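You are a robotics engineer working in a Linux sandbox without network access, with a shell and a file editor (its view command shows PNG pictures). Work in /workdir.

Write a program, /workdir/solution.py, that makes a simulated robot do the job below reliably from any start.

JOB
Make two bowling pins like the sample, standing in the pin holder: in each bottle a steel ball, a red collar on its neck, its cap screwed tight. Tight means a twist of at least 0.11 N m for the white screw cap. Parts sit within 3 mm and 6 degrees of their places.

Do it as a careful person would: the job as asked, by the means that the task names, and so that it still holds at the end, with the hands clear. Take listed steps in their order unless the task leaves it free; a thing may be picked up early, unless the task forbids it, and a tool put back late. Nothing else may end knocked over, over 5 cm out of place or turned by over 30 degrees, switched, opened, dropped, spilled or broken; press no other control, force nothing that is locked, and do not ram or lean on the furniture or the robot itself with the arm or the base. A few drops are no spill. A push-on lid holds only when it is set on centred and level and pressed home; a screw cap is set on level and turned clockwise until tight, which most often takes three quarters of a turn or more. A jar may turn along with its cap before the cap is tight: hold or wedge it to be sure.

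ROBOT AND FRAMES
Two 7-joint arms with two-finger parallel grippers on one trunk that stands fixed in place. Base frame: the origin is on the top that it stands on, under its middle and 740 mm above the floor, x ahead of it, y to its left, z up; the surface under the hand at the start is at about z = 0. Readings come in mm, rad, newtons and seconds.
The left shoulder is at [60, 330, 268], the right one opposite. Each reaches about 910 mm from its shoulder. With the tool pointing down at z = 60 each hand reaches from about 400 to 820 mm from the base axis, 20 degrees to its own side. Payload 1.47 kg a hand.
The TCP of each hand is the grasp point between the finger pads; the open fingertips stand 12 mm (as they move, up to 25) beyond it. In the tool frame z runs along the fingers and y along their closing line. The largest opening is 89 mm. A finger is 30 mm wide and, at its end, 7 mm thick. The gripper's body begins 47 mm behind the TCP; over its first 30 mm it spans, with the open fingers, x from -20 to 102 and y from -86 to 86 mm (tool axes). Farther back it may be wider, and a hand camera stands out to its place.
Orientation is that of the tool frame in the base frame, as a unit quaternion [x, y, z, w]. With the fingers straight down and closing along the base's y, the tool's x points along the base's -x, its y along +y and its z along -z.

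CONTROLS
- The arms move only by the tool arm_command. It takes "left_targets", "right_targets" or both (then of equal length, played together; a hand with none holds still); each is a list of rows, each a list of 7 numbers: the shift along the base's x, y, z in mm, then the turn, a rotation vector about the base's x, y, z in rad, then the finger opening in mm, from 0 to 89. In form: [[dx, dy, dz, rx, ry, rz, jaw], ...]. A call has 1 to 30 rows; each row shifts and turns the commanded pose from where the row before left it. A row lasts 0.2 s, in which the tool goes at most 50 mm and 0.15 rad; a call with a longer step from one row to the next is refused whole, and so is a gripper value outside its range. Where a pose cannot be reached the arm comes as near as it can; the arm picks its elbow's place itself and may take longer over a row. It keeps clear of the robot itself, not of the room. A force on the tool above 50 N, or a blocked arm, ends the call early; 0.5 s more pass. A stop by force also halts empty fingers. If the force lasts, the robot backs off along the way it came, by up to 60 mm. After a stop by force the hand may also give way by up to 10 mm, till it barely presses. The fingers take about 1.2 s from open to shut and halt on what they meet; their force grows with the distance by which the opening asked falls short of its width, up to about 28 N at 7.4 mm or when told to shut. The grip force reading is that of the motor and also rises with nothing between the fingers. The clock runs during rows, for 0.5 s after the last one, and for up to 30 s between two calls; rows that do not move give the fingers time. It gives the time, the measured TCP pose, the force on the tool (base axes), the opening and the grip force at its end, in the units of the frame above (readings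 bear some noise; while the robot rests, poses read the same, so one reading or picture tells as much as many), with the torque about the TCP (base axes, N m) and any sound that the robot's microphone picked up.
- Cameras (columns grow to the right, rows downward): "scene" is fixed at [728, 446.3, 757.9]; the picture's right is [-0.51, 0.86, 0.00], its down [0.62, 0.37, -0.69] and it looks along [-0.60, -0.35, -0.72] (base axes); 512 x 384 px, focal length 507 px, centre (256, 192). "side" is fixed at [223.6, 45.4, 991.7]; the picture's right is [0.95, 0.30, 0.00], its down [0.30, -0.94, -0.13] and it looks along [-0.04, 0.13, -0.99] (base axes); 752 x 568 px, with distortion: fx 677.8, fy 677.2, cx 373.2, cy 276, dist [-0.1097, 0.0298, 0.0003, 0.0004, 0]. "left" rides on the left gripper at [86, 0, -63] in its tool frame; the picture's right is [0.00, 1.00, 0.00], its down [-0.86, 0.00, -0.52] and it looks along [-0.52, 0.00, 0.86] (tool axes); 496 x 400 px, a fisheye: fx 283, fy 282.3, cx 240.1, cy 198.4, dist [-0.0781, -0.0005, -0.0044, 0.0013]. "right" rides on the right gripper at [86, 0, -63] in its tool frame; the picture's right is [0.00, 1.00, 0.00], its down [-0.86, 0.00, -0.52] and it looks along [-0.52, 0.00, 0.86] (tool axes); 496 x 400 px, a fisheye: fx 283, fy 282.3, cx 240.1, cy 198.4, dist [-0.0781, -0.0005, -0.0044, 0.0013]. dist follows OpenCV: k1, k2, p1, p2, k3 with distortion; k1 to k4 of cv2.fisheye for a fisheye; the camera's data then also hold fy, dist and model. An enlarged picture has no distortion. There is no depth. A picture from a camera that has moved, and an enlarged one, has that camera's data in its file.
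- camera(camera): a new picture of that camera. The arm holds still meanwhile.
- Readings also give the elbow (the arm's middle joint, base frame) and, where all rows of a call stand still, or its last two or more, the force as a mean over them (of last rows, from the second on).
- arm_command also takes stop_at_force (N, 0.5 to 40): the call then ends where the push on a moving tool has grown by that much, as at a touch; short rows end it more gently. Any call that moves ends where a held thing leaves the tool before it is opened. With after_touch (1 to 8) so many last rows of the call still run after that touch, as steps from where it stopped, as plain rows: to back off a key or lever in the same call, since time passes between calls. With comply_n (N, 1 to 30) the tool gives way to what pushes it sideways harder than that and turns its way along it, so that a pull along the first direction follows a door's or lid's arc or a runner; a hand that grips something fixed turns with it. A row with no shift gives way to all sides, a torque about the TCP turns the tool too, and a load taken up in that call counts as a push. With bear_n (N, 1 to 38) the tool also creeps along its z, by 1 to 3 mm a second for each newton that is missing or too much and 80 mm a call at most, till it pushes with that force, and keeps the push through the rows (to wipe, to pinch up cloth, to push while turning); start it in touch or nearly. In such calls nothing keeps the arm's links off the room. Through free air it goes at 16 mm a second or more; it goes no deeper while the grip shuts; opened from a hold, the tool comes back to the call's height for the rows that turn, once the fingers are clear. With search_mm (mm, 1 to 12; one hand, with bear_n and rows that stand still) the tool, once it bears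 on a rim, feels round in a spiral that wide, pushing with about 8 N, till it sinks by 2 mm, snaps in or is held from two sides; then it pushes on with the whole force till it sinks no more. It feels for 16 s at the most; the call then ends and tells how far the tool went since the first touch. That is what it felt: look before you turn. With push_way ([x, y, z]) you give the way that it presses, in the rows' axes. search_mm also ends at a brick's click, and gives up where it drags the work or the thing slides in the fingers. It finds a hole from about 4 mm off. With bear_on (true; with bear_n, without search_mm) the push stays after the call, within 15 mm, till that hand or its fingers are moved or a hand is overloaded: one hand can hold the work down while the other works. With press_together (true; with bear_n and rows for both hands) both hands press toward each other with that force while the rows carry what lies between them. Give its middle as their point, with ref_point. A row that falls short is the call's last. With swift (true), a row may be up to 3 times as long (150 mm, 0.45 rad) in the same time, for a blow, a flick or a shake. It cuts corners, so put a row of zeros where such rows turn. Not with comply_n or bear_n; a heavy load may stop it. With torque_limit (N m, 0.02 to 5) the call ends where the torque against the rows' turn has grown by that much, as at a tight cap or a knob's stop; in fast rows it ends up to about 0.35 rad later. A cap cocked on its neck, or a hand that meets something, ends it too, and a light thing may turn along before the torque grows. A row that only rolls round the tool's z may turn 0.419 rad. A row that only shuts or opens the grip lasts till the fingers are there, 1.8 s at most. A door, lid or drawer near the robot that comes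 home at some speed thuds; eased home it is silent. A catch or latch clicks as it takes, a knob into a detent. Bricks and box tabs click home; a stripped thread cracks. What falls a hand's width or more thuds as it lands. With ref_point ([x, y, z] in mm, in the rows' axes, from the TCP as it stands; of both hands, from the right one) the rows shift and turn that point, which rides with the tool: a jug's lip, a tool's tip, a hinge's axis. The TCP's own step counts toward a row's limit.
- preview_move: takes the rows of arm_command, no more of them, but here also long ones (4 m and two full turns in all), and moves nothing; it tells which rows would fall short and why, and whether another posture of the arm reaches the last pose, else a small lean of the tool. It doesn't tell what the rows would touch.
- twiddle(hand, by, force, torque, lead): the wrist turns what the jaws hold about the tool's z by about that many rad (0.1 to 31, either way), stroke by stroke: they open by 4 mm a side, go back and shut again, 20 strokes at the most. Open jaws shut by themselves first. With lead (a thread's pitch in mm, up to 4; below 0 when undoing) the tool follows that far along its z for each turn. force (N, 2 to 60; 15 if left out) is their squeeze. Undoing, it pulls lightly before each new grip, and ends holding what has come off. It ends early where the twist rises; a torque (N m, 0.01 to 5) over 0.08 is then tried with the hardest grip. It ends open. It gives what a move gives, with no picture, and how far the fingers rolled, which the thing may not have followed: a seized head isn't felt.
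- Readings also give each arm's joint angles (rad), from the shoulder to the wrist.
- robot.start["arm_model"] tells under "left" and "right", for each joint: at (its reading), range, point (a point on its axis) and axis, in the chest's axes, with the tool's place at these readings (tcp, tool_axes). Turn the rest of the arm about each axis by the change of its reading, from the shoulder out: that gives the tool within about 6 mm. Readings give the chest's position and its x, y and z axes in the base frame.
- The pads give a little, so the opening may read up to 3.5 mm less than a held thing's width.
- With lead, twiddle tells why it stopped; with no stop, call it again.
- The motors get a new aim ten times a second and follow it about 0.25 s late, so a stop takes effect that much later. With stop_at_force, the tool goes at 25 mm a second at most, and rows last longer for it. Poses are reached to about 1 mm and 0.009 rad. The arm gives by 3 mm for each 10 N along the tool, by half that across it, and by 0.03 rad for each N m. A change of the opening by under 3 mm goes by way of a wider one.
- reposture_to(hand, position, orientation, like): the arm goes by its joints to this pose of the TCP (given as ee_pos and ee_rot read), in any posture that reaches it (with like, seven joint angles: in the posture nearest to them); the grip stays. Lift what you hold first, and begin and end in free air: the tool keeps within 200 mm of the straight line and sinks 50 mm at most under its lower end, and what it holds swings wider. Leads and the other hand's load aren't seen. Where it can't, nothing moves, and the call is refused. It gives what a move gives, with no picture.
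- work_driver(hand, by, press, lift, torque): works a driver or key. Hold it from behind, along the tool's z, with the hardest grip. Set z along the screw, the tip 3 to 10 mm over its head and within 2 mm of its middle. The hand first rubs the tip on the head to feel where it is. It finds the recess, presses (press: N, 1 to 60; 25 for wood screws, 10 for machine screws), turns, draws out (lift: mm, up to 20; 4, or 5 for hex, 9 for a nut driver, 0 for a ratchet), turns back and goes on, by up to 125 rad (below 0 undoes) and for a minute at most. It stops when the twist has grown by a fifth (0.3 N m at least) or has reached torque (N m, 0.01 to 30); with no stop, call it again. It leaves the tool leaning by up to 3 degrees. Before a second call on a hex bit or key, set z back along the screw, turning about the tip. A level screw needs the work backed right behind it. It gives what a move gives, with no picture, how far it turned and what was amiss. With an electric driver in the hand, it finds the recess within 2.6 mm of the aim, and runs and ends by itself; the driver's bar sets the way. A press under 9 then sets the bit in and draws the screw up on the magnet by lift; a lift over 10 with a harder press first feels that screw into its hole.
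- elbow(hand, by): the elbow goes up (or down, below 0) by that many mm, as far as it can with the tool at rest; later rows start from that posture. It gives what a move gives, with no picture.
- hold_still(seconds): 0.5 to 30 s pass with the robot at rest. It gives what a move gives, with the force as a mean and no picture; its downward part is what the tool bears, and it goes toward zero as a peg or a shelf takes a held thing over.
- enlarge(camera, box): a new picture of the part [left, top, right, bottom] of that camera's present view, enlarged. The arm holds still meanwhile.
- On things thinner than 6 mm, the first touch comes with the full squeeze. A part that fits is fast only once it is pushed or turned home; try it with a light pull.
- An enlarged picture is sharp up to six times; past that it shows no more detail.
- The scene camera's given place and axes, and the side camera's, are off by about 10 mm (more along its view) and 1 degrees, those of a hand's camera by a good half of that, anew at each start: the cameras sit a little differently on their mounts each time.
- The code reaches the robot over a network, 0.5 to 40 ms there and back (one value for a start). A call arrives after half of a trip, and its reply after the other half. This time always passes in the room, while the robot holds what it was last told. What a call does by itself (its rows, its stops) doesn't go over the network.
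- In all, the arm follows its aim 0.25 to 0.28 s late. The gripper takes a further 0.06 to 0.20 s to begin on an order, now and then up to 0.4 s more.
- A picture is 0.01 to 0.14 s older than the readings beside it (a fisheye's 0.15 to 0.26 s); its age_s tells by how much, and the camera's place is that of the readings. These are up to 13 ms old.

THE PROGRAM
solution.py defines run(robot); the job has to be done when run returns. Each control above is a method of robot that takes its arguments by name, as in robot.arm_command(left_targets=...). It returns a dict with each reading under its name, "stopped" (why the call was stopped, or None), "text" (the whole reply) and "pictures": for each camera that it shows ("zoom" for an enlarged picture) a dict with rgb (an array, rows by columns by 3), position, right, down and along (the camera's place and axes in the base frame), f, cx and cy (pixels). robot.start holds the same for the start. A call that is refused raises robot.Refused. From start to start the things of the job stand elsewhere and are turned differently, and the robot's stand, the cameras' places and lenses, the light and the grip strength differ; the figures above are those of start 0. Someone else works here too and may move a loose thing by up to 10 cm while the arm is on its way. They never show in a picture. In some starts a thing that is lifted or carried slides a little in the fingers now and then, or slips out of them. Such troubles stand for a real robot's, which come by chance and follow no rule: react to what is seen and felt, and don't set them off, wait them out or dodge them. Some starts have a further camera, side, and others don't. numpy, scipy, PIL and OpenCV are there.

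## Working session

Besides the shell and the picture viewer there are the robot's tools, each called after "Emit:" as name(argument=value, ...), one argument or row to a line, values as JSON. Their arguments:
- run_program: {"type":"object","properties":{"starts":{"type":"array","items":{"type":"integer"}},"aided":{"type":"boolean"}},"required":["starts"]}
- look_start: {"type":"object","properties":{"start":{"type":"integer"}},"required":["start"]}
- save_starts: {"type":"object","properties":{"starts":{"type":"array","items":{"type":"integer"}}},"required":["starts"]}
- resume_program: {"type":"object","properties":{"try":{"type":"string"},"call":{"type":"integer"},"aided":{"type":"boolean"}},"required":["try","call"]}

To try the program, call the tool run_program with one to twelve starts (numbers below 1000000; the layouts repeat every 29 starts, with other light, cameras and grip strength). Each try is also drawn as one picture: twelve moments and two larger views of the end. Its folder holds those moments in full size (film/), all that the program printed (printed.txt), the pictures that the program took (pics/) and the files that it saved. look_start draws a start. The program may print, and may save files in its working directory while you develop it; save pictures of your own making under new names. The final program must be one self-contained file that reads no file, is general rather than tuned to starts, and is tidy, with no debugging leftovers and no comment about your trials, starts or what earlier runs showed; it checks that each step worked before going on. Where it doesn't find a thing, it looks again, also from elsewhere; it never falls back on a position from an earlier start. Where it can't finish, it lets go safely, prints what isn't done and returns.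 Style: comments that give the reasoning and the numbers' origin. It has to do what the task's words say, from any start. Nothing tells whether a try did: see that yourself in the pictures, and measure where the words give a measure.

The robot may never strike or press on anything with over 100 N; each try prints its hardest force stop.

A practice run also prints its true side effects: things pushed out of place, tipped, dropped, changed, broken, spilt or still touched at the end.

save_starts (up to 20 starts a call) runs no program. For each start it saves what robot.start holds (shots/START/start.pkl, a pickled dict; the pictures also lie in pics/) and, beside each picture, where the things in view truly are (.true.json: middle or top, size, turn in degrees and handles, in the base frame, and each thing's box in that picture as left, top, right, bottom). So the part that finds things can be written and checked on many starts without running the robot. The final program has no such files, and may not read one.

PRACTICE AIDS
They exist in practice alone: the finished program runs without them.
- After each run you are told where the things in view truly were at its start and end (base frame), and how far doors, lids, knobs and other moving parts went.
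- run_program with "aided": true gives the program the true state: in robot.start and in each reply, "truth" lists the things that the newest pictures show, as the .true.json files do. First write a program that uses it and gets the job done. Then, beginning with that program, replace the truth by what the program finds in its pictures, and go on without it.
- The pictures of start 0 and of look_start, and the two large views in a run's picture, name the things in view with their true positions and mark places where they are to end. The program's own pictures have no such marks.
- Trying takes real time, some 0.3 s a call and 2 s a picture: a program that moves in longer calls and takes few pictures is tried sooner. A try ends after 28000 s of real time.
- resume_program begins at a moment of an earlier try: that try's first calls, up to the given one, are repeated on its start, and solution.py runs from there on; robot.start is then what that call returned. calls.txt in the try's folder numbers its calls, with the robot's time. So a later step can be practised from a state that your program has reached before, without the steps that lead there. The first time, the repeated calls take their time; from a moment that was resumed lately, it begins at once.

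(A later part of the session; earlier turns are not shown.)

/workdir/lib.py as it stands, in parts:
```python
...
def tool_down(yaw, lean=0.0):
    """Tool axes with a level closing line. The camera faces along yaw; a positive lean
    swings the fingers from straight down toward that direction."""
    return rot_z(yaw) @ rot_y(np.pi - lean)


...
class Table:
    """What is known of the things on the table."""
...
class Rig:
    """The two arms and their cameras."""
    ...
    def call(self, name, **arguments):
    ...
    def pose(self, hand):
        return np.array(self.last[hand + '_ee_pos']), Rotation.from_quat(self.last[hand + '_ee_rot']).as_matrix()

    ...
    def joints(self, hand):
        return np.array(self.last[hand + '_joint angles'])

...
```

```bash
cd /workdir; sed -n 28,76p src/d_find.py; cat src/e_rig.py src/f_plan.py
```

```text
class Thing:
    """A thing's kind and pose. Slabs have their origin on the table, parts in their middle.
    `behind` lists parts that may hide it in a picture."""

    def __init__(self, kind, pos, axes=np.eye(3)):
        self.kind, self.pos, self.axes, self.behind = kind, np.array(pos, float), axes, []

    def world(self, points):
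        return np.asarray(points, float) @ self.axes.T + self.pos


class Slab(Thing):
    def outlines(self, view):
        half, top = SLABS[self.kind]
        if self.kind == 'board':
            return [silhouette(view, self.world(np.vstack([rectangle(half, 0), rectangle(half, top)])), 8, 'light', -1)]
        holes = (-HOLE_OFFSET, HOLE_OFFSET) if self.kind == 'holder' else ()
        return [polygon(self.world(rectangle(half, top)), 4, 'light')] + [
            polygon(self.world(circle(HOLE_RADIUS, top, (x, 0))), 3, 'light', -1) for x in holes]

    def covers(self, points, margin=0.0):
        return (abs(((points - self.pos) @ self.axes)[..., :2]) < np.add(SLABS[self.kind][0], margin)).all(-1)

    def blocks(self):
        half, top = SLABS[self.kind]
        return [block(self.pos, top, half=half, yaw=np.arctan2(self.axes[1, 0], self.axes[0, 0]))]


class Part(Thing):
    @property
    def axis(self):
        return self.axes[:, 2]

    @property
    def tilt(self):
        return float(np.arccos(np.clip(self.axis[2], -1, 1)))

    def solids(self):
        return [self.world(solid) for solid in SOLIDS[self.kind]]

    def holds(self, point, margin=6.0):
        local = (point - self.pos) @ self.axes
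        return np.hypot(*local[:2]) < RADIUS[self.kind] + margin and abs(local[2]) < HALF_HEIGHT[self.kind] + margin

    def blocks(self):
        tops = [solid[:, 2].max() for solid in self.solids()]
        if self.tilt > 0.8:
            return [block(self.pos, max(tops), half=(HALF_HEIGHT[self.kind], RADIUS[self.kind]),
                          yaw=np.arctan2(self.axis[1], self.axis[0]))]
# ---------------------------------------------------------------- the robot

OPEN = 89.0
# The first six joints of an idle arm: out of the other's way and clear of the walls. The left
# foot stands right by the work, so that shoulder's bulge is turned away from it.
PARKED = {'left': [-2.7, 0.05, 2.0, 1.9, 0, 1.25], 'right': [-0.15, -0.4, 0, 2.14, 0, 1.4]}


class Rig:
    """The two arms and their cameras."""

    def __init__(self, robot, table):
        self.robot, self.table, self.last = robot, table, robot.start
        self.jaw = {hand: min(OPEN, self.width(hand)) for hand in HANDS}
        self.held = dict.fromkeys(HANDS)  # the part in each hand, with its pose in the tool frame
        self.lens = {hand: Lens() for hand in HANDS}

    def call(self, name, **arguments):
        reply = getattr(self.robot, name)(**arguments)
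        if 'left_ee_pos' in reply:
            self.last = reply
        for hand, part in self.held.items():
            if part and self.width(hand) < 0.9 * RADIUS[part.kind]:
                self.held[hand] = None
                raise Setback(f'the {part.kind} slipped out of the {hand} hand')
        return reply

    def pose(self, hand):
        return np.array(self.last[hand + '_ee_pos']), Rotation.from_quat(self.last[hand + '_ee_rot']).as_matrix()

    def load(self, hand):
        """The held part, in the base frame."""
        (pos, axes), held = self.pose(hand), self.held[hand]
        return Part(held.kind, pos + axes @ held.pos, axes @ held.axes)

    def joints(self, hand):
        return np.array(self.last[hand + '_joint angles'])

    def width(self, hand):
        return self.last[hand + '_gripper_width']

    def spheres(self, hand, q=None, opening=None, pad=16):
        """The whole arm with its gripper, as it stands or in a given posture. The links
        are padded by the margin at which the robot itself halts the other arm."""
        centres, radii = arm_spheres(hand, self.joints(hand) if q is None else q)
        pos, axes = self.pose(hand) if q is None else tool_pose(hand, q)
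        tool = gripper_spheres(self.width(hand) if opening is None else opening)
        return np.vstack([np.c_[centres[0], radii + pad], np.c_[tool[:, :3] @ axes.T + pos, tool[:, 3]]])

    def space(self, hand, opening, held=None, without=(), other=None):
        """The room round an arm; unless its spheres are given, the other arm is parked."""
        tool = gripper_spheres(opening)
        if held:
            tool = np.vstack([tool, np.c_[held.world(SPHERES[held.kind][:, :3]), SPHERES[held.kind][:, 3]]])
        if other is None:
            other = self.spheres(OTHER[hand], self.parked(OTHER[hand]))
        return Space(hand, tool, self.table.blocks(without), np.vstack([other, self.table.domes]), self.table.walls())

    def hop(self, hand, goal):
        """One checked leg. The robot refuses wide swings, so those are made in halves."""
        start, (pos, axes) = self.joints(hand), tool_pose(hand, goal)
        try:
            reply = self.call('reposture_to', hand=hand, position=pos.tolist(), like=goal.tolist(),
                              orientation=Rotation.from_matrix(axes).as_quat().tolist())
        except self.robot.Refused:
            return abs(goal - start).max() > 0.5 and self.hop(hand, (start + goal) / 2) and self.hop(hand, goal)
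        if reply['stopped']:
            raise Setback(f'the {hand} arm was stopped on its way: {reply["stopped"]}')
        return True

    def travel(self, hand, goal):
        """Go to a posture by the joints, along a checked route."""
        for _ in range(3):
            space = self.space(hand, self.width(hand), self.held[hand], other=self.spheres(OTHER[hand]))
            route = plan_route(space, self.joints(hand), goal)
            if route and all(self.hop(hand, q) for q in route):
                return
        raise Setback(f'no free way for the {hand} arm')

    def parked(self, hand):
        return np.r_[PARKED[hand], np.clip(self.joints(hand)[6], -2.6, 2.6)]

    def park(self, hand):
        if abs(self.parked(hand) - self.joints(hand)).max() > 0.15:
            self.travel(hand, self.parked(hand))

    def rows(self, hand, steps, **options):
        """Play steps (shift and turn) with the opening as it was last asked."""
        rows = [[*map(float, step), float(self.jaw[hand])] for step in steps]
        return self.call('arm_command', **{hand + '_targets': rows}, **options)

    def grip(self, hand, opening):
        self.jaw[hand] = opening
        self.rows(hand, np.zeros((1, 6)))

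    def line(self, hand, pos, axes, step):
        start, start_axes = self.pose(hand)
        turn = np.zeros(3) if axes is None else Rotation.from_matrix(axes @ start_axes.T).as_rotvec()
        count = int(min(28, max(np.linalg.norm(pos - start) / step, np.linalg.norm(turn) / 0.12) + 1))
        return [np.r_[pos - start, turn] / count] * count + [np.zeros(6)]

    def move(self, hand, pos, axes=None, step=30.0):
        """A straight move through free air."""
        reply = self.rows(hand, self.line(hand, pos, axes, step))
        if reply['stopped'] or np.linalg.norm(self.pose(hand)[0] - pos) > 6:
            raise Setback(f'the {hand} hand fell short: {reply["stopped"] or "out of reach"}')

    def feel(self, hand, pos, axes, force):
        """A slow straight move that ends at a touch; tells whether it got there."""
        self.rows(hand, self.line(hand, pos, axes, 4.5), stop_at_force=force)
        return np.linalg.norm(self.pose(hand)[0] - pos) < 4

    def align(self, hand, pos, within):
        """Moves end up to a millimetre or two off, but the readings are exact."""
        for _ in range(8):
            error = pos - self.pose(hand)[0]
            if np.linalg.norm(error * [1, 1, 0.4]) < within:
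                return
            self.rows(hand, [np.r_[0.7 * error, 0, 0, 0], np.zeros(6)])

    def press(self, hand, force, down_to):
        """Creep straight down till the tool is at that height or bears on something."""
        for _ in range(8):
            before = self.pose(hand)[0][2]
            self.rows(hand, np.zeros((8, 6)), bear_n=force, push_way=[0, 0, -1])
            if not down_to < self.pose(hand)[0][2] < before - 1:
                return

    def view(self, hand, picture):
        robot = np.vstack([POST] + [self.spheres(h, pad=0) for h in HANDS])
        return View(picture, self.lens[hand], robot, self.pose(hand)[1])

    def look(self, hand, at=None):
        """A picture from a hand at rest; with `at`, enlarged to just hold those points."""
        time.sleep(0.3)  # a picture is up to 0.26 s old
        if at is None:
            return self.view(hand, self.call('camera', camera=hand)['pictures'][hand])
        (pos, axes), wide = self.pose(hand), self.robot.start['pictures'][hand]
        start_axes = Rotation.from_quat(self.robot.start[hand + '_ee_rot']).as_matrix()
        pixels = View(wide, self.lens[hand], None, start_axes).project(
            (at - pos) @ axes @ start_axes.T + self.robot.start[hand + '_ee_pos'])
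        size = np.array(np.shape(wide['rgb'])[1::-1])
        half = min(np.ptp(pixels, axis=0).max() / 2 + 14, size.min() / 2)
        middle = np.clip((pixels.min(0) + pixels.max(0)) / 2, half, size - half)
        box = [int(v) for v in np.r_[middle - half, middle + half]]
        return self.view(hand, self.call('enlarge', camera=hand, box=box)['pictures']['zoom'])


# ---------------------------------------------------------------- grips

APPROACH = 85.0  # how far back along the fingers a part is looked at before it is taken
TIP_CLEARANCE = {'cap': 4.0, 'collar': 2.0, 'ball': 2.0}  # above the part's underside
RELEASE = 14.0  # how much wider than a part the fingers open to let go
BOTTLE_GRIP = 6.0  # above its middle: still on the straight wall, and well over the holder


@dataclass
class Grip:
    """A way to hold a part: the tool's pose in the part's frame, and the opening to come in with."""
    pos: np.ndarray
    axes: np.ndarray
    lean: float
    opening: float
    cost: float

    def on(self, part):
        return part.world(self.pos), part.axes @ self.axes

    def holding(self, kind):
        return Part(kind, -self.pos @ self.axes, self.axes.T)


def grip_point(kind, lean):
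    """Where the part's middle lies in the tool frame. Low parts are taken with the fingertips
    just off the table; the more the tool leans, the nearer to their low corner."""
    up = tool_down(0, lean)[2]
    if kind == 'bottle':
        return np.array([0, 0, 12.0]) - BOTTLE_GRIP * up
    inset = min(FINGER_HALF_WIDTH, 2.5 / max(abs(np.sin(lean)), 1e-3))
    end = np.array([np.sign(lean) * (FINGER_HALF_WIDTH - inset), 0, fingertip(2 * RADIUS[kind])])
    return end + (HALF_HEIGHT[kind] - TIP_CLEARANCE[kind] - inset * abs(np.sin(lean))) * up


def grips(rig, hand, part):
    """For each turn and lean of the tool the best way to set the fingers round a part, cheapest first."""
    width, ways = 2 * RADIUS[part.kind], []
    for lean in np.radians([0, -15, -30, -45, 15, 30] + ([-60, -75, -90] if part.tilt > 0.8 else [])):
        middle = grip_point(part.kind, lean)
        for yaw in np.radians(np.arange(0, 360, 20)):
            axes = tool_down(yaw, lean)
            world = part.axes @ axes
            # A leaning tool has less of the pads on the part, and sees less if its camera dips.
            cost = 2.5 * abs(world[2, 1]) + (1 + world[2, 2]) * 4 + abs(lean) * (2 if lean > 0 else 0.8)
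            if world[2, 2] < -0.68 and abs(world[2, 1]) < 0.4:
                ways += [(len(ways), axes, -axes @ middle + lift * UP + aside * rot_z(yaw)[:, 0], lean,
                          cost + 0.5 * lift + abs(aside) / 8) for lift in (0, 2, 4) for aside in (0, -6, 6)
                         if not (lean and aside) and not (part.kind == 'bottle' and lift + abs(aside))]
    family, axes, pos, lean, cost = map(np.array, zip(*ways))
    poses = part.world(pos), part.axes @ axes
    # Shutting fingers may nudge a loose neighbour aside, but must not scrape on anything fixed.
    shuts = rig.space(hand, width, without=rig.table.loose).tool_gaps(*poses) > 0.3
    found = {}
    for opening, extra in ((width + 20, 0.0), (width + 10, 0.7)):
        space = rig.space(hand, opening, without=[part])
        clear = sum(space.tool_gaps(*poses, wider) > 0.3 for wider in (0, 2, 5, 9))
        for i in np.flatnonzero(shuts & (clear > 0)):
            grip = Grip(pos[i], axes[i], lean[i], opening, cost[i] + extra + (3.0, 1.4, 0.5, 0.0)[clear[i] - 1])
            found[family[i]] = min(found.get(family[i], grip), grip, key=lambda g: g.cost)
    return sorted(found.values(), key=lambda g: g.cost)


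def plan_taking(rig, part, onward):
    """The cheapest hand, grip and posture to take a part with. `onward(hand, held)` plans
    how to set it down again from that grip, and gives the cost first, or None."""
    options = sorted(((hand, grip) for hand in HANDS if flat_gap(part.pos, SHOULDER[hand]) < 830
                      for grip in grips(rig, hand, part)), key=lambda option: option[1].cost)
    best, later, feasible = (np.inf, None), {}, 0
    for hand, grip in options:
        if grip.cost + 1.0 > best[0] or feasible > 24:
            break
        pos, axes = grip.on(part)
        if later.get((hand, grip.lean), 0) is None:
            continue
        found = best_posture(rig.space(hand, grip.opening, without=[part]),
                             [(pos - back * axes[:, 2], axes) for back in (APPROACH, APPROACH / 2, 0)], rig.joints(hand))
        if found:
            if (hand, grip.lean) not in later:
                later[hand, grip.lean] = onward(hand, grip.holding(part.kind))
            if later[hand, grip.lean] is not None:
                feasible += 1
                best = min(best, (grip.cost + found[0] + later[hand, grip.lean][0], (hand, grip, found[1][0])),
                           key=lambda plan: plan[0])
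    return best[1]


def upright(held, yaw):
    """Tool axes that stand a held part upright, with the camera facing along yaw."""
    return tool_down(yaw, np.arctan2(-held.axis[0], -held.axis[2]))


def withdrawn(pos, axes):
    """Where the hand goes after letting go: back along its fingers, and a little up."""
    return pos - 60 * axes[:, 2] + 25 * UP


def plan_setting(rig, hand, held, seat, hover, without):
    """The cost, and the best posture from which to lower a held part by `hover` onto `seat`."""
    space, found = rig.space(hand, 2 * RADIUS[held.kind] + RELEASE, without=without), []
    for yaw in np.radians(np.arange(0, 360, 30)):
        axes = upright(held, yaw)
        pos = seat - axes @ held.pos
        if held.kind != 'bottle' or space.tool_gaps(pos, axes) > 6:  # it may have slid in the fingers
            found.append(best_posture(space, [(pos + hover * UP, axes), (pos, axes), (withdrawn(pos, axes), axes)],
                                      rig.joints(hand)))
    return min(((cost, q[0]) for cost, q in filter(None, found)), key=lambda pair: pair[0], default=None)


def plan_looking(rig, point, lean, camera_height):
    """The hand and posture that best look at a point: straight down on it, or without a lean aslant."""
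    found = []
    for hand in HANDS:
        space = rig.space(hand, rig.width(hand))
        for yaw in np.radians(np.arange(0, 360, 30)):
            axes = tool_down(yaw, lean)
            pos = np.r_[point[:2], camera_height] - axes @ (CAMERA_AT * [bool(lean), 1, 1])
            best = best_posture(space, [(pos, axes)], rig.joints(hand))
            found += [(best[0] + flat_gap(rig.pose(hand)[0], point) / 200, hand, best[1][0])] if best else []
    if not found:
        raise Setback('no hand can look at the pin')
    return min(found, key=lambda way: way[0])[1:]


HOLD_OPENING, CAP_OPENING = 62.0, 43.0


def plan_holding(space, place):
    """Ways to take a standing bottle from the side, below its shoulder: cost, the postures
    on the way in, and the tool's pose. Cheapest first."""
    holds = []
    for yaw in np.radians(np.arange(0, 360, 15)):
        for lean, height in ((-1.35, 57), (-1.35, 66), (-1.15, 64)):
            axes = tool_down(yaw, lean)
            pos = np.r_[place[:2], height] - 13 * axes[:, 2]
            found = space.tool_gaps(pos, axes) > 8 and best_posture(
                space, [(withdrawn(pos, axes), axes), (pos - 50 * axes[:, 2], axes), (pos, axes)])
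            if found:
                holds.append((*found, (pos, axes)))
                break
    return sorted(holds, key=lambda hold: hold[0])


def cap_grip(cap, yaw, lean):
    axes = tool_down(yaw, lean)
    return cap - axes @ grip_point('cap', lean), axes


def sweep(hand, cap, yaw, lean, posture):
    """The yaws, to both sides of the given one, at which the arm reaches a cap, and its postures."""
    found = {yaw: posture}
    for step in (0.2, -0.2):
        at, q = yaw, posture
        while abs(at - yaw) < 3 and (q := nearest_posture(hand, *cap_grip(cap, at + step, lean), q)) is not None:
            at += step
            if q[3] > 0.75 and abs(q[6]) < 2.85:  # short of the straight elbow and the roll's ends
                found[at] = q
    return np.array(sorted(found)), np.array([found[at] for at in sorted(found)])


@dataclass
class Screwing:
    """One hand turns a cap from above, between two yaws, while the other holds the bottle."""
    hand: str
    above: np.ndarray
    lean: float
    yaws: tuple
    beside: np.ndarray
    hold: tuple


def plan_screwing(rig, pin):
    """The postures that give the longest strokes. At the end of its reach the tool has to lean."""
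    cap = pin.part('cap').pos
    for lean in (0.0, -0.25):
        plans = []
        for hand in HANDS:
            other, space, tops = OTHER[hand], rig.space(hand, CAP_OPENING, without=[pin]), []
            for yaw in np.radians(np.arange(0, 360, 30)):
                pos, axes = cap_grip(cap, yaw, lean)
                top = best_posture(space, [(pos - 65 * axes[:, 2], axes), (pos, axes)])
                tops += [(*top, yaw)] if top else []
            for top_cost, top, yaw in sorted(tops, key=lambda top: top[0])[:2]:
                yaws, turning = sweep(hand, cap, yaw, lean, top[1])
                links = np.vstack([rig.spheres(hand, rig.parked(hand))] + [rig.spheres(hand, q)[:len(LINK_OF)] for q in top])
                for hold_cost, hold, pose in plan_holding(rig.space(other, HOLD_OPENING, None, [pin], links), cap)[:8]:
                    space = rig.space(hand, CAP_OPENING, None, [pin], rig.spheres(other, hold[2], 2 * RADIUS['bottle']))
                    runs, count = ndimage.label((space.gaps(turning) >= ROW_ROOM + [0, 6, 5]).all(1))
                    run = np.flatnonzero(runs == 1 + np.argmax(np.bincount(runs)[1:])) if count else []
                    if len(run) > 4:
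                        pos, axes = cap_grip(cap, yaws[run[len(run) // 2]], lean)
                        above = nearest_posture(hand, pos - 65 * axes[:, 2], axes, turning[run[len(run) // 2]])
                        if above is not None:
                            plans.append((top_cost + hold_cost + 60 / len(run),
                                          Screwing(hand, above, lean, (yaws[run[0]], yaws[run[-1]]), hold[0], pose)))
        if plans:
            return min(plans, key=lambda plan: plan[0])[1]
    return None
```

```bash
cd /workdir; cat src/g_job.py; cat devpatch.py vz.py lg.sh build.py
```

```text
# ---------------------------------------------------------------- the job

# Where each hand looks from: the TCP's place, its yaw and its lean (degrees). Together they show
# all the table within reach from several sides, also round the robot's foot and the post.
SURVEY = {
    'right': [((230, -20, 290), 0, 0), ((290, 40, 300), 80, -15), ((330, 120, 280), 180, 10), ((250, 150, 290), -90, -15)],
    'left': [((320, 250, 290), 0, -15), ((310, 380, 290), 60, 0), ((340, 470, 280), 180, 10), ((260, 520, 290), -90, -15)]}
LOOK_GAP = 32.0  # a held part is aimed from this far above its place, so that the camera sees both
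TOUCH, BEARING = 6.0, 4.0  # N: well above the force readings' noise of 0.5 N, and moves nothing much
# N m. The task asks for 0.11; the torque readings scatter by 0.025, and the thread bears over 0.5.
TIGHT = 0.2
ZOOM_REACHES = (4, 2.5, 1.5, 0.8, 0.5)


class Job:
    def __init__(self, robot):
        self.table = Table()
        self.rig = Rig(robot, self.table)

    def survey(self, turn):
        """Look the table over with both hand cameras; `turn` varies the views of a later round."""
        rig, views = self.rig, []
        self.table.known = False
        for hand, stations in SURVEY.items():
            rig.park(OTHER[hand])
            space = rig.space(hand, rig.width(hand), rig.held[hand])
            found = [best_posture(space, [(np.array(place, float), tool_down(np.radians(yaw) + turn, np.radians(lean)))])
                     for place, yaw, lean in stations]
            goals = [q[0] for _, q in filter(None, found)]
            while goals:
                rig.travel(hand, goals.pop(int(np.argmin([abs(q - rig.joints(hand)).max() for q in goals]))))
                views.append(rig.look(hand))
        self.table.update(views)

    def take(self, hand, grip, posture, part):
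        """Go to a loose part, measure it from close by, and lift it."""
        rig = self.rig
        rig.park(OTHER[hand])
        rig.grip(hand, grip.opening)
        rig.travel(hand, posture)
        if self.table.measure([rig.look(hand)], part, (6, 4, 3, 2)) < 0.45:
            raise Setback(f'the {part.kind} is no longer where it was seen')
        pos, axes = grip.on(part)
        rig.move(hand, pos - (50 if part.kind != 'bottle' else 70) * axes[:, 2], axes)
        if not rig.feel(hand, pos - 2 * axes[:, 2], axes, TOUCH):
            raise Setback(f'the fingers met something on their way to the {part.kind}')
        rig.align(hand, pos, 0.7)
        held = grip.holding(part.kind)
        held.pos += (pos - rig.pose(hand)[0]) @ axes * [1, 0, 1]
        self.clasp(hand, part.kind)
        rig.held[hand] = held
        self.table.loose.remove(part)
        rig.move(hand, pos + 25 * UP, step=10)
        rig.move(hand, pos + 15 * UP - APPROACH * axes[:, 2])

    def clasp(self, hand, kind):
        """Shut the fingers on a part; its width tells that they have it. The pads give by up to 3.5 mm."""
        self.rig.grip(hand, 0)
        if not -4.5 < self.rig.width(hand) - 2 * RADIUS[kind] < 2:
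            raise Setback(f'the {hand} hand did not get hold of the {kind}')

    def let_go(self, hand):
        rig = self.rig
        rig.held[hand] = None
        pos, axes = rig.pose(hand)
        rig.grip(hand, rig.width(hand) + RELEASE)
        rig.move(hand, pos - 35 * axes[:, 2] + 4 * UP, step=12)
        rig.move(hand, withdrawn(pos, axes))

    def plan_aside(self, hand, held, without=()):
        """The cost and posture for standing a held part on a free spot, and that seat."""
        for spot in self.table.free_spots():
            seat = spot + HALF_HEIGHT[held.kind] * UP
            plan = plan_setting(self.rig, hand, held, seat + 2 * UP, 60, without)
            if plan:
                return *plan, seat
        return None

    def set_aside(self, hand):
        rig, held = self.rig, self.rig.held[hand]
        plan = self.plan_aside(hand, held)
        if plan is None:
            raise Setback(f'there is no room to put the {held.kind} down')
        rig.park(OTHER[hand])
        rig.travel(hand, plan[1])
        pos = rig.pose(hand)[0] + plan[2] - rig.load(hand).pos
        rig.feel(hand, pos + 6 * UP, None, TOUCH)
        rig.press(hand, BEARING, pos[2] - 15)
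        self.table.loose.append(Part(held.kind, np.r_[rig.load(hand).pos[:2], plan[2][2]]))
        self.let_go(hand)

    def fetch(self, kind, pin):
        """Take up a part of that kind, with a hand that can bring it to the pin. Where no grip
        allows that, the part or its nearest neighbour is first moved to a free spot."""
        rig, table = self.rig, self.table
        for _ in range(4):
            parts = sorted((part for part in table.loose if part.kind == kind), key=lambda part: -pin.side * table.side(part))
            if not parts:
                raise Setback(f'no {kind} was found')
            for part in parts:
                plan = plan_taking(rig, part, lambda hand, held: self.plan_fitting(hand, held, pin, [part]))
                if plan:
                    self.take(*plan, part)
                    return plan[0]
            for part in sorted(table.loose, key=lambda other: flat_gap(other.pos, parts[0].pos))[:3]:
                plan = plan_taking(rig, part, lambda hand, held: self.plan_aside(hand, held, [part]))
                if plan:
                    self.take(*plan, part)
                    self.set_aside(plan[0])
                    break
        raise Setback(f'no hand can get at the {kind}')

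    def plan_fitting(self, hand, held, pin, without=()):
        hover = MEETS[held.kind] + LOOK_GAP - HOME[held.kind]
        return plan_setting(self.rig, hand, held, pin.part(held.kind).pos, hover, [pin, *without])

    def locate(self, view, pin, covers=()):
        """Measure where a pin, or its empty hole, stands; parts that may hide it are given."""
        table = self.table
        old = table.holder if pin.done == 0 else pin.part('bottle')
        new = type(old)(old.kind, old.pos, old.axes)
        new.behind = [*covers, *(part for other in table.pins for part in other.parts()
                                 if other is not pin or part.kind != 'bottle')]
        share, count = fit([view], [new], [freedom([4, 4, 0], [0, 0, 0.02])], ZOOM_REACHES)
        if share < 0.4 or count < 30:
            raise Setback(f'the {old.kind} is no longer where it was seen')
        if pin.done == 0:
            table.slabs[1] = new
        pin.place = table.hole(pin) if pin.done == 0 else new.pos * [1, 1, 0]

    def aim(self, hand, pin):
        """Measure the held part and its place in one picture, so that the camera's errors cancel.
        The pads centre a part between them; along them it may have shifted or tipped."""
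        rig = self.rig
        part, (pos, axes) = rig.load(hand), rig.pose(hand)
        level = MEETS[part.kind] - HALF_HEIGHT[part.kind]
        view = rig.look(hand, np.vstack(part.solids() + [circle(26, z, pin.place) for z in (level, max(level - 35, 24))]))
        tip = 0.1 * (part.kind != 'ball')
        share, _ = fit([view], [part], [freedom([3, 0.3, 3], [0, tip, 0], axes)], ZOOM_REACHES)
        if share > 0.4:
            rig.held[hand] = Part(part.kind, (part.pos - pos) @ axes, axes.T @ part.axes)
        self.locate(view, pin, [rig.load(hand)])

    def fit_in(self, hand, pin):
        """Lower the held part to its place. The height at which it bears tells whether it went
        home; if not it is aimed anew, a little nearer or farther, which a picture tells least well."""
        rig = self.rig
        kind, plan = rig.held[hand].kind, self.plan_fitting(hand, rig.held[hand], pin)
        if plan is None:
            raise Setback(f'the {hand} hand cannot bring the {kind} to its place')
        rig.travel(hand, plan[1])
        for nudge in (0, 0, 1.2, -1.2, 2.2, -2.2):
            self.aim(hand, pin)
            held, (above, axes) = rig.held[hand], rig.pose(hand)
            yaw = np.arctan2(-axes[0, 1], axes[1, 1])
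            axes = upright(held, yaw)
            origin = pin.place - axes @ held.pos + nudge * rot_z(yaw)[:, 0]
            rig.move(hand, origin + (MEETS[kind] + 7) * UP, axes, step=15)
            rig.align(hand, origin + (MEETS[kind] + 4) * UP, 0.35)
            if kind == 'ball':
                rig.align(hand, origin + HOME[kind] * UP, 0.6)
            else:
                rig.press(hand, BEARING, origin[2] + HOME[kind] + 0.7)
            if rig.load(hand).pos[2] < HOME[kind] + 3:
                return self.let_go(hand)
            rig.move(hand, np.r_[rig.pose(hand)[0][:2], above[2]], step=12)
        raise Setback(f'the {kind} would not go into its place')

    def inspect(self, hand, pin, kind):
        """Look at what was put on a pin; gives that part as it sits, or None."""
        expected = pin.part(kind)
        view = self.rig.look(hand, np.vstack([circle(24, z, pin.place) for z in (20 if kind == 'bottle' else 85, 145)]))
        found = []
        for height in {expected.pos[2], MEETS[kind]}:
            part = Part(kind, pin.place + height * UP)
            part.behind = [] if kind == 'cap' else pin.parts()
            share, count = fit([view], [part], [freedom([1, 1, 4], [0.05, 0.05, 0])], ZOOM_REACHES)
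            found += [(share, part)] if share > 0.45 and count > 30 else []
        return max(found, key=lambda pair: pair[0])[1] if found else None

    def holds_ball(self, pin):
        """Look straight down the bottle's neck."""
        hand, posture = plan_looking(self.rig, pin.place, 0.26, 240)
        self.rig.park(OTHER[hand])
        self.rig.travel(hand, posture)
        view = self.rig.look(hand, circle(14, 124, pin.place))
        self.locate(view, pin)
        return True

    def is_home(self, pin, kind, hand=None):
        """Check a step by sight. A part that sits askew counts as a loose one, to be taken up again."""
        if kind == 'ball':
            return self.holds_ball(pin)
        if hand is None:
            hand, posture = plan_looking(self.rig, pin.place, 0, 265)
            self.rig.park(OTHER[hand])
            self.rig.travel(hand, posture)
        part = self.inspect(hand, pin, kind)
        if part and np.linalg.norm(part.pos - pin.part(kind).pos) < 3.5 and part.tilt < 0.1:
            return True
        self.table.loose += [part] if part else []
        return False

    def twist(self, plan, pin):
        """The torque on the cap, as the mean of what both wrists feel."""
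        last, other = self.rig.last, OTHER[plan.hand]
        about_axis = [last[hand + '_ft_torque'][2] + np.cross(self.rig.pose(hand)[0] - pin.place, last[hand + '_force'])[2] / 1000
                      for hand in (plan.hand, other)]
        return (about_axis[0] - about_axis[1]) / 2

    def turn(self, hand, pin, angle, step, **options):
        """Turn the tool about the pin's axis; gives the angle that it really turned by."""
        rig = self.rig
        (pos, axes), count = rig.pose(hand), int(np.ceil(abs(angle) / step))
        rig.rows(hand, [[0, 0, 0, 0, 0, angle / count]] * count + [np.zeros(6)],
                 ref_point=[*map(float, (pin.place - pos)[:2]), 0.0], **options)
        return Rotation.from_matrix(rig.pose(hand)[1] @ axes.T).as_rotvec()[2]

    def screw(self, plan, pin):
        """Turn the cap clockwise, stroke by stroke, till it is tight."""
        rig, hand, (last, first) = self.rig, plan.hand, plan.yaws
        axes, turned = rig.pose(hand)[1], 0.0
        yaw = np.arctan2(-axes[0, 1], axes[1, 1])
        yaw += 2 * np.pi * np.round(((last + first) / 2 - yaw) / (2 * np.pi))
        if not rig.feel(hand, *cap_grip(pin.part('cap').pos, yaw, plan.lean), TOUCH):
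            raise Setback('the fingers met something on their way to the cap')
        while turned < 20:  # the thread takes under two turns
            cap = pin.place + max(TIGHT_CAP_HEIGHT, HOME['cap'] - turned / 2) * UP  # 3.3 mm a turn
            rig.align(hand, cap_grip(cap, yaw, plan.lean)[0], 0.5)
            self.clasp(hand, 'cap')
            while yaw > last + 0.1:
                # Once the cap seats, the torque rises by about 0.5 N m a radian.
                angle, options = (0.08, {}) if self.twist(plan, pin) > 0.08 else (min(2.8, yaw - last), {'torque_limit': 0.1})
                made = self.turn(hand, pin, -angle, 0.14, bear_n=BEARING, push_way=[0, 0, -1], **options)
                yaw, turned = yaw + made, turned - made
                if self.twist(plan, pin) > TIGHT:
                    rig.rows(hand, np.zeros((1, 6)))
                    if self.twist(plan, pin) > TIGHT - 0.03:
                        return
                if made > -0.02:
                    turned += 1
                    break
            rig.grip(hand, CAP_OPENING)
            yaw += self.turn(hand, pin, min(2.8, first - yaw), 0.14)
        raise Setback('the cap did not get tight')

    def tighten(self, pin):
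        """One hand holds the bottle from the side while the other screws its cap down."""
        rig, plan = self.rig, plan_screwing(self.rig, pin)
        if plan is None:
            raise Setback('the hands cannot both get at the pin')
        hand, other, (pos, axes), planned = plan.hand, OTHER[plan.hand], plan.hold, pin.place
        whole = np.vstack([circle(24, z, pin.place) for z in (60, 135)])
        rig.park(hand)
        rig.grip(other, HOLD_OPENING)
        rig.travel(other, plan.beside)
        self.locate(rig.look(other, whole), pin)
        pos = pos + pin.place - planned
        rig.move(other, pos - 50 * axes[:, 2], axes)
        if not rig.feel(other, pos, axes, TOUCH):
            raise Setback('the fingers met something on their way to the bottle')
        rig.align(other, pos, 0.5)
        self.clasp(other, 'bottle')
        rig.grip(hand, CAP_OPENING)
        rig.travel(hand, plan.above)
        cap = self.inspect(hand, pin, 'cap')
        if cap is None:
            raise Setback('the cap is no longer on the bottle')
        pin.place = cap.pos * [1, 1, 0]
        self.screw(plan, pin)
        rig.grip(hand, CAP_OPENING)
        top, top_axes = rig.pose(hand)
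        rig.move(hand, top - 68 * top_axes[:, 2], step=15)
        cap = self.inspect(hand, pin, 'cap')
        rig.park(hand)
        rig.grip(other, HOLD_OPENING)
        rig.move(other, pos - 50 * axes[:, 2], step=15)
        rig.move(other, withdrawn(pos, axes))
        self.locate(rig.look(other, whole), pin)
        if cap is None or cap.pos[2] > TIGHT_CAP_HEIGHT + 2.2:
            raise Setback('the cap is not screwed right down')

    def advance(self, pin):
        """Do a pin's next step."""
        if pin.done == len(STEPS):
            self.tighten(pin)
        else:
            kind, table = STEPS[pin.done], self.table
            # A part that is missing after a setback may have ended in its place all the same.
            missing = sum(p.done <= pin.done for p in table.pins) > sum(part.kind == kind for part in table.loose)
            if not (missing and pin.setbacks and self.is_home(pin, kind)):
                hand = self.fetch(kind, pin)
                self.fit_in(hand, pin)
                if not self.is_home(pin, kind, hand):
                    raise Setback(f'the {kind} does not sit in its place')
        pin.done, pin.setbacks = pin.done + 1, 0

    def back_off(self):
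        """Get both hands away from the table: an empty one opens and backs out, a loaded one lifts."""
        rig = self.rig
        for hand in sorted(HANDS, key=lambda hand: -rig.pose(hand)[0][2]):
            pos, axes = rig.pose(hand)
            if pos[2] < 170 and rig.held[hand]:
                rig.feel(hand, pos + 50 * UP, None, 15)
            elif pos[2] < 170:
                if rig.jaw[hand] == 0:
                    rig.grip(hand, min(OPEN, rig.width(hand) + RELEASE))
                rig.feel(hand, pos - 60 * axes[:, 2], None, 15)
            rig.park(hand)

    def unfinished(self):
        return [pin for pin in self.table.pins if pin.done <= len(STEPS)]

    def work(self, attempt):
        """Survey the table and do all that is left, both pins step by step."""
        self.survey(0.45 * ((attempt + 1) % 3 - 1))
        for hand in HANDS:
            if self.rig.held[hand]:
                self.set_aside(hand)
        while pins := [pin for pin in self.unfinished() if pin.setbacks < 4]:
            pin = min(pins, key=lambda pin: pin.done)
            try:
                self.advance(pin)
            except Setback:
                pin.setbacks += 1
                raise


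def run(robot):
    job, finished = Job(robot), False
    for attempt in range(14):
        try:
            if attempt:
                job.back_off()
            if not finished:
                job.work(attempt)
                finished = True
            job.back_off()
            break
        except (Setback, robot.Refused) as setback:
            print('Setback:', setback)
    for pin in job.unfinished():
        left = [f'put the {kind} in' for kind in STEPS[pin.done:]] + ['tighten the cap']
        print('Not done for one pin:', ', '.join(left))
    if not job.unfinished():
        print('Both pins are made.')


# ================= development logging
import pickle as _pk, copy as _cp, traceback as _tb, os as _os
np.set_printoptions(precision=1, suppress=True, linewidth=200)
_LOG = open('log.txt', 'w'); _T0 = time.time(); _S = dict(rig=None, n=0, truth=None, calls=0, views={})
def _log(*a):
    print('%4.0f %4.0f #%d' % (time.time() - _T0, _S['rig'].last['t'] if _S['rig'] else 0, _S['calls']), *a, file=_LOG, flush=True)
class _Stop(Exception): pass
_run = run
def run(robot):
    try: _run(robot)
    except _Stop: print('stopped by hand')
    _log('END')
_call = Rig.call
def _dcall(self, name, **k):
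    _S['rig'] = self; _S['calls'] += 1
    if _os.path.exists('/workdir/STOP') or _os.path.exists('STOP'): raise _Stop()
    try:
        r = _call(self, name, **k)
    except self.robot.Refused as e:
        _log('   REFUSED', name, str(e)[:200], np.round(k.get('like', 0), 2), 'from', self.joints(k.get('hand', 'left'))); raise
    except Setback:
        _log('   LOST', self.last['stopped'], self.last['text'][-300:]); raise
    if r.get('truth'): _S['truth'] = r['truth']
    if name in ('camera', 'enlarge'): return r
    h = k.get('hand') or ('left' if 'left_targets' in k else 'right')
    extra = [l[:160] for l in r['text'].split('\n') if l and not l.startswith(('left_', 'right_', 'chest', 't:', 'stops so', 'hardest')) and 'joints allow' not in l]
    rows = k.get(h + '_targets', [])
    _log('     ', name[:3], h[0], len(rows), {a: b for a, b in k.items() if a in ('bear_n', 'stop_at_force', 'torque_limit')} or '', r[h + '_ee_pos'], 'F', r.get(h + '_mean force', r[h + '_force']),
         'Tz', r['left_ft_torque'][2], r['right_ft_torque'][2], 'w', r[h + '_gripper_width'], 'q7', r[h + '_joint angles'][6], r['stopped'] or '', extra or '')
    return r
Rig.call = _dcall
_view = Rig.view
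def _dview(self, hand, picture):
    v = _view(self, hand, picture); _S['n'] += 1; v.n = _S['n']; v.truth = _S['truth']; v.hand = hand; v.tool = self.pose(hand)
    _os.makedirs('views', exist_ok=True)
    _pk.dump(dict(pic=picture, hand=hand, robot=v.robot, tool=v.tool, truth=v.truth, fix=v.lens.fix, wood=v.lens.wood, width=self.width(hand)), open('views/%03d.pkl' % v.n, 'wb'))
    return v
Rig.view = _dview
_fit = fit; _FITS = []
def _d(t): return dict(kind=t.kind, pos=t.pos.copy(), axes=t.axes.copy(), behind=[_d(b) for b in t.behind if not b.behind])
def fit(views, things, freedoms, reaches, lenses=()):
    before = [_d(t) for t in things]
    r = _fit(views, things, freedoms, reaches, lenses)
    if len(views) == 1:
        t, v = things[0], views[0]
        T = [x for x in (v.truth or []) if x['name'].split()[-1] == t.kind]
        T = min(T, key=lambda x: np.linalg.norm(t.pos - x['centre'])) if T else None
        import sys as _sys
        who = _sys._getframe(1).f_code.co_name + '<' + _sys._getframe(2).f_code.co_name
        _log('   fit', who, 'v%d' % v.n, t.kind, '%.2f/%d' % r, t.pos, 'moved', t.pos - before[0]['pos'], 'tilt %.1f' % np.degrees(np.arccos(min(1, t.axes[2, 2]))), ('true', T['centre'], T['tilt']) if T else '')
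        _FITS.append(dict(n=v.n, who=who, before=before[0], after=_d(t), free=freedoms[0], result=r)); _pk.dump(_FITS, open('fits.pkl', 'wb'))
    return r
def _wrap(cls, name):
    f = getattr(cls, name)
    def g(self, *a, **k):
        _log(name, *[x if isinstance(x, (str, int, float)) else (x.kind, x.pos.round().tolist()) if isinstance(x, Thing) else 'pin%d:%d' % (x.side, x.done) if isinstance(x, Pin)
                     else 'lean %.0f open %.0f cost %.1f' % (np.degrees(x.lean), x.opening, x.cost) if isinstance(x, Grip) else (x.hand, x.lean, x.yaws) if isinstance(x, Screwing) else '' for x in a])
        try: r = f(self, *a, **k)
        except Setback as e:
            _log('SETBACK in', name, e); raise
        if name == 'survey':
            _log(' found', [(p.kind[:3], p.pos.round().tolist(), round(np.degrees(p.tilt))) for p in self.table.loose], [p.done for p in self.table.pins], self.table.holder.pos)
        return r
    setattr(cls, name, g)
for _n in ('survey', 'take', 'set_aside', 'fit_in', 'is_home', 'tighten', 'screw', 'back_off', 'advance'): _wrap(Job, _n)
from ds import *; import mont
def getview(run,n):
    d=pickle.load(open(f'/workdir/runs/{run}/views/{n:03d}.pkl','rb')); L=Lens(); L.fix,L.wood=d['fix'],d['wood']
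    v=View(d['pic'],L,d['robot'],d['tool'][1]); v.d=d; return v
def thing(d):
    t=(Slab if d['kind'] in SLABS else Part)(d['kind'],d['pos'],d['axes']); t.behind=[thing(b) for b in d['behind']]; return t
def fits(run): return pickle.load(open(f'/workdir/runs/{run}/fits.pkl','rb'))
def draw(v,things,img=None):
    img=np.ascontiguousarray(v.rgb[...,::-1]).copy() if img is None else img
    for t in things:
        for o in t.outlines(v):
            for s in (s for c in t.behind for s in c.solids()): o=o.only((overlap(v,o.points,s)<-1.5)|(o.points[:,2]>s[:,2].max()+1))
            if not len(o.points): continue
            hid=v.hidden(o.points)
            for p,h in zip(v.project(o.points),hid): cv2.circle(img,tuple(int(round(x)) for x in p),1,(255,0,0) if h else (0,255,0),-1)
    return img
if __name__=='__main__':
    ims=[]
    for a in sys.argv[2:]:
        run,ns=a.split(':')
        for n in map(int,ns.split(',')):
            v=getview(run,n); F=[f for f in fits(run) if f['n']==n]
            if len({f['after']['kind'] for f in F})<len(F): F=[max(F,key=lambda f:f['result'][0])]
            ims.append(draw(v,[thing(f['after']) for f in F]))
    print([i.shape for i in ims]); mont.mont(ims,'/workdir/v/m.png',int(sys.argv[1]))
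#!/bin/bash
# lg.sh run [from] [to]: the log without the moves
grep -v '^ *[0-9]* *[0-9]* #[0-9]*       \(arm\|rep\)' runs/$1/log.txt | sed -n "${2:-1},${3:-999}p" | sed "s/('true', /(/; s/  */ /g" | cut -c1-${W:-170}
import glob,sys
parts=sorted(glob.glob('/workdir/src/*.py'))
txt=''.join(open(p).read().rstrip()+'\n\n\n' for p in parts).rstrip()+'\n'
open('/workdir/lib.py','w').write(txt)
if len(sys.argv)>1: open('/workdir/solution.py','w').write(txt+(open('/workdir/devpatch.py').read() if sys.argv[1]=='dev' else ''))
print(len(txt.split('\n')),'lines')
```

```bash
cd /workdir; grep -n '#4[0-9] \|#5[0-6] ' runs/026_start8/log.txt | cut -c1-190; cat pr.sh; cat ds.py | head -30
```

```text
38: 132   74 #40       arm r 2  [269.8, 116.8, 101.6] F [0.0, 0.9, -0.3] Tz 0.01 0.0 w 39.6 q7 1.649  
39: 136   76 #41       arm r 8 {'bear_n': 4.0} [269.7, 116.9, 88.0] F [0.25, 0.1, -0.02] Tz 0.0 0.02 w 39.6 q7 1.649  
40: 140   78 #42       arm r 8 {'bear_n': 4.0} [269.8, 117.7, 86.5] F [-0.39, -0.6, 3.3] Tz -0.01 0.01 w 39.6 q7 1.651  
41: 142   79 #43       arm r 1  [269.8, 117.5, 86.4] F [-0.32, -0.09, 0.43] Tz 0.0 0.02 w 53.7 q7 1.649  
42: 144   81 #44       arm r 5  [269.9, 117.3, 123.2] F [0.2, 0.0, 0.0] Tz -0.01 -0.01 w 53.7 q7 1.651  
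43: 146   82 #45       arm r 3  [269.7, 116.9, 172.4] F [0.1, 0.0, 0.1] Tz 0.02 0.05 w 53.7 q7 1.653  
44: 146   82 #45 is_home pin-1:0 bottle right
45: 148   82 #46    fit inspect<is_home v11 bottle 0.47/462 [267.8 117.   78.8] moved [-1.2  0.7 -1.2] tilt 1.7 ('true', [269.0, 118.0, 68.0], 0)
46: 148   82 #46    fit inspect<is_home v11 bottle 0.56/457 [267.3 117.4  68.5] moved [-1.7  1.   0.5] tilt 0.9 ('true', [269.0, 118.0, 68.0], 0)
47: 148   82 #46 advance pin1:0
48: 149   82 #46 take left lean -75 open 60 cost 1.2  ('bottle', [470.0, 97.0, 20.0])
49: 153   86 #47       rep r 0  [418.1, -383.5, 330.7] F [0.4, -0.3, 0.5] Tz 0.0 -0.01 w 53.7 q7 1.66  
50: 154   87 #48       arm l 1  [423.1, 636.8, 286.1] F [0.13, 0.12, -0.07] Tz -0.01 -0.02 w 60.0 q7 -2.555  
51: 159   92 #49       rep l 0  [501.0, 100.5, 113.5] F [-0.1, 0.3, 0.7] Tz 0.01 -0.03 w 60.0 q7 0.478  
52: 161   92 #50    fit measure<take v12 bottle 1.00/173 [472.4  97.7  20. ] moved [2.3 1.1 0. ] tilt 90.0 ('true', [471.0, 98.0, 19.0], 90)
53: 163   93 #51       arm l 2  [498.0, 100.8, 99.3] F [0.7, -0.8, -1.0] Tz 0.0 0.03 w 60.0 q7 0.473  
54: 167   97 #52       arm l 17 {'stop_at_force': 6.0} [482.7, 99.8, 34.2] F [-0.1, 0.4, 0.2] Tz 0.04 0.02 w 60.0 q7 0.464  
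55: 168   98 #53       arm l 2  [482.1, 98.9, 32.4] F [-0.5, 0.7, -0.6] Tz 0.01 -0.01 w 60.0 q7 0.466  
56: 169   99 #54       arm l 2  [482.2, 99.0, 32.5] F [-0.1, 0.2, -0.6] Tz 0.05 0.05 w 60.0 q7 0.466  
57: 170  100 #55       arm l 2  [480.9, 98.6, 31.3] F [0.5, 0.0, -0.1] Tz -0.02 0.0 w 60.0 q7 0.468  
58: 173  102 #56       arm l 1  [481.0, 98.7, 31.3] F [0.28, -0.16, 0.07] Tz 0.04 0.01 w 39.7 q7 0.468  
cat $1/printed.txt | sed "s/\"[a-z]* joints allow[^\"]*\",\?//" | cut -c1-${2:-260}
import pickle,glob,re,time,os,sys
from lib import *
np.set_printoptions(precision=2,suppress=True,linewidth=170)
def surveys():
    return sorted(glob.glob('/workdir/runs/*/survey.pkl'))
def load(f):
    d=pickle.load(open(f,'rb')); lens={h:Lens() for h in HANDS}; views=[View(e['pic'],lens[e['hand']],e['robot'],Rotation.from_quat(e['last'][e['hand']+'_ee_rot']).as_matrix()) for e in d]
    truth={}
    for e in d:
        for t in e['truth'] or []: truth[(t['name'],tuple(t['centre']))]=t
    return views,list(truth.values()),lens
def kind(t): return {'bottle':'bottle','ball':'ball','collar':'collar','cap':'cap','holder':'holder','board':'board'}.get(t['name'].split()[-1])
def closes(f,lens):
    g=f.replace('survey','close')
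    d=pickle.load(open(g,'rb')) if os.path.exists(g) else []
    for e in d: e['view']=View(e['pic'],lens[e['hand']],e['robot'],Rotation.from_quat(e['last'][e['hand']+'_ee_rot']).as_matrix())
    return d
def yaw(t): return np.degrees(np.arctan2(t.axes[1,0],t.axes[0,0]))
def calibrated():
    C=pickle.load(open('/workdir/calib.pkl','rb'))
    for f in surveys():
        if f not in C: continue
        views,truth,lens=load(f); b,h,s,L,R=C[f]
        for l,m in((lens['left'],L),(lens['right'],R)): l.fix,l.wood=m.fix,m.wood
        for v in views: v.correct()
        yield f,views,truth,lens,b,h,s
```

```bash
cd /workdir; grep -h -B2 -A1 "would meet\|robot's body" runs/026_start*/log.txt | cut -c1-420 | head -40; grep -h REFUSED runs/026_start*/log.txt | cut -c1-330 | head
```

```text
 155   84 #45    fit measure<take v12 bottle 1.00/200 [163.7 275.   56. ] moved [-1.1 -1.4  0. ] tilt 0.0 ('true', [165.0, 276.0, 56.0], 0)
 156   85 #46       arm r 2  [166.7, 254.4, 142.1] F [-0.2, -0.4, 1.2] Tz 0.03 -0.01 w 59.9 q7 2.656  
 160   89 #47       arm r 17 {'stop_at_force': 6.0} [165.4, 270.0, 80.8] F [-0.1, -0.6, 0.1] Tz 0.04 -0.01 w 59.9 q7 2.641  ["right hand out of reach, approached as far as the arm can: row 16 (row 16: the arm would meet the robot's body; short by 4.0 mm and 0.0 rad)"]
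 160   89 #47 SETBACK in take the fingers met something on their way to the bottle
--
 248  142 #74    fit measure<take v21 bottle 0.92/201 [164.3 274.9  56. ] moved [-0.4 -1.3  0. ] tilt 0.0 ('true', [165.0, 276.0, 56.0], 0)
 249  144 #75       arm r 2  [185.2, 282.6, 141.6] F [-1.2, -0.5, 0.2] Tz 0.02 0.03 w 59.9 q7 0.902  
 254  147 #76       arm r 17 {'stop_at_force': 6.0} [171.7, 277.3, 92.0] F [-0.5, -0.8, -0.3] Tz -0.01 0.01 w 59.9 q7 0.876  ["right hand out of reach, approached as far as the arm can: row 13 (row 13: the arm would meet the robot's body; short by 4.0 mm and 0.0 rad)"]
 254  147 #76 SETBACK in take the fingers met something on their way to the bottle
--
 357  215 #138       arm l 2  [116.9, 412.8, 29.6] F [0.4, -0.3, -0.3] Tz -0.06 0.0 w 56.2 q7 2.492  
 359  216 #139       arm l 1  [117.0, 412.8, 29.6] F [-0.3, 0.01, 0.25] Tz -0.03 0.01 w 37.0 q7 2.492  
 360  217 #140       arm l 4  [116.6, 412.9, 36.6] F [0.2, 0.6, 0.0] Tz -0.03 0.01 w 37.0 q7 2.496  ["left hand out of reach, approached as far as the arm can: row 2 (row 2: the arm would meet the robot's body; short by 8.0 mm and 0.0 rad)"]
 360  217 #140 SETBACK in take the left hand fell short: out of reach
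 360  217 #140 SETBACK in advance the left hand fell short: out of reach
 360  217 #140 back_off
 362  218 #141       arm l 13 {'stop_at_force': 15} [116.8, 412.9, 36.5] F [-0.1, 0.1, 0.1] Tz -0.02 0.02 w 37.0 q7 2.496  ["left hand out of reach, approached as far as the arm can: row 1 (row 1: the arm would meet the robot's body; short by 4.0 mm and 0.0 rad)"]
 364  219 #142       rep l 0  [179.1, 504.4, 146.4] F [-0.5, -0.1, -0.4] Tz 0.04 0.02 w 37.0 q7 2.567  
--
 863  473 #294    fit measure<take v54 collar 0.90/108 [120.6 217.3   5. ] moved [-0.2  1.2  0. ] tilt 0.0 ('true', [121.0, 217.0, 5.0], 180)
 865  475 #295       arm r 3  [134.3, 216.3, 76.6] F [0.4, -0.7, 0.0] Tz -0.02 0.03 w 55.5 q7 -1.974  
 868  478 #296       arm r 12 {'stop_at_force': 6.0} [124.4, 218.4, 42.0] F [0.1, 0.3, 0.6] Tz 0.02 0.0 w 55.5 q7 -1.974  ["right hand out of reach, approached as far as the arm can: row 10 (row 10: the arm would meet the robot's body; short by 4.0 mm and 0.0 rad)"]
 868  478 #296 SETBACK in take the fingers met something on their way to the collar
 410  240 #155    REFUSED reposture_to it found no way there; nothing moved [-1.3 -0.9  0.5  2.5  0.2  1.3  1.1] from [-2.5  0.1  1.9  1.9 -0.   1.3  2.5]
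 411  240 #156    REFUSED reposture_to it found no way there; nothing moved [-1.9 -0.4  1.2  2.2  0.1  1.3  1.8] from [-2.5  0.1  1.9  1.9 -0.   1.3  2.5]
 181  105 #60    REFUSED reposture_to it found no way there; nothing moved [-0.5  0.8  0.9  2.  -0.   1.8 -2.6] from [0.4 0.3 0.  1.7 0.1 1.4 0.5]
```

```bash
cd /workdir; cat > exp1.py <<'EOF'


import pickle
def run(robot):
    rig = Rig(robot, Table()); h='right'
    out=[]
    def shot(tag):
        time.sleep(0.3)
        r=rig.call('enlarge',camera=h,box=[190,150,290,250])
        out.append(dict(tag=tag,pic=r['pictures']['zoom'],pos=rig.pose(h)[0],axes=rig.pose(h)[1],q=rig.joints(h)))
    shot('0')
    for k,d in enumerate([(0.25,0,0)]*10+[(0,0.25,0)]*10+[(-0.25,0,0)]*6):
        rig.rows(h,[np.r_[d,0,0,0],np.zeros(6)]); shot(d)
    pickle.dump(out,open('steps.pkl','wb'))
    pos,axes=rig.pose(h)
    for target in ([60,330,80],[60,330,30]):
        start=np.array([260,230,target[2]]); A=tool_down(np.radians(200),0)
        rows=[[*(start-pos),*Rotation.from_matrix(A@axes.T).as_rotvec(),50],[*(np.array(target)-start),0,0,0,50]]
        r=robot.preview_move(right_targets=[[float(x) for x in row] for row in rows])
        print({k:v for k,v in r.items() if k!='pictures'})
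EOF
python3 build.py; cat lib.py exp1.py > solution.py
```

```text
1652 lines
```

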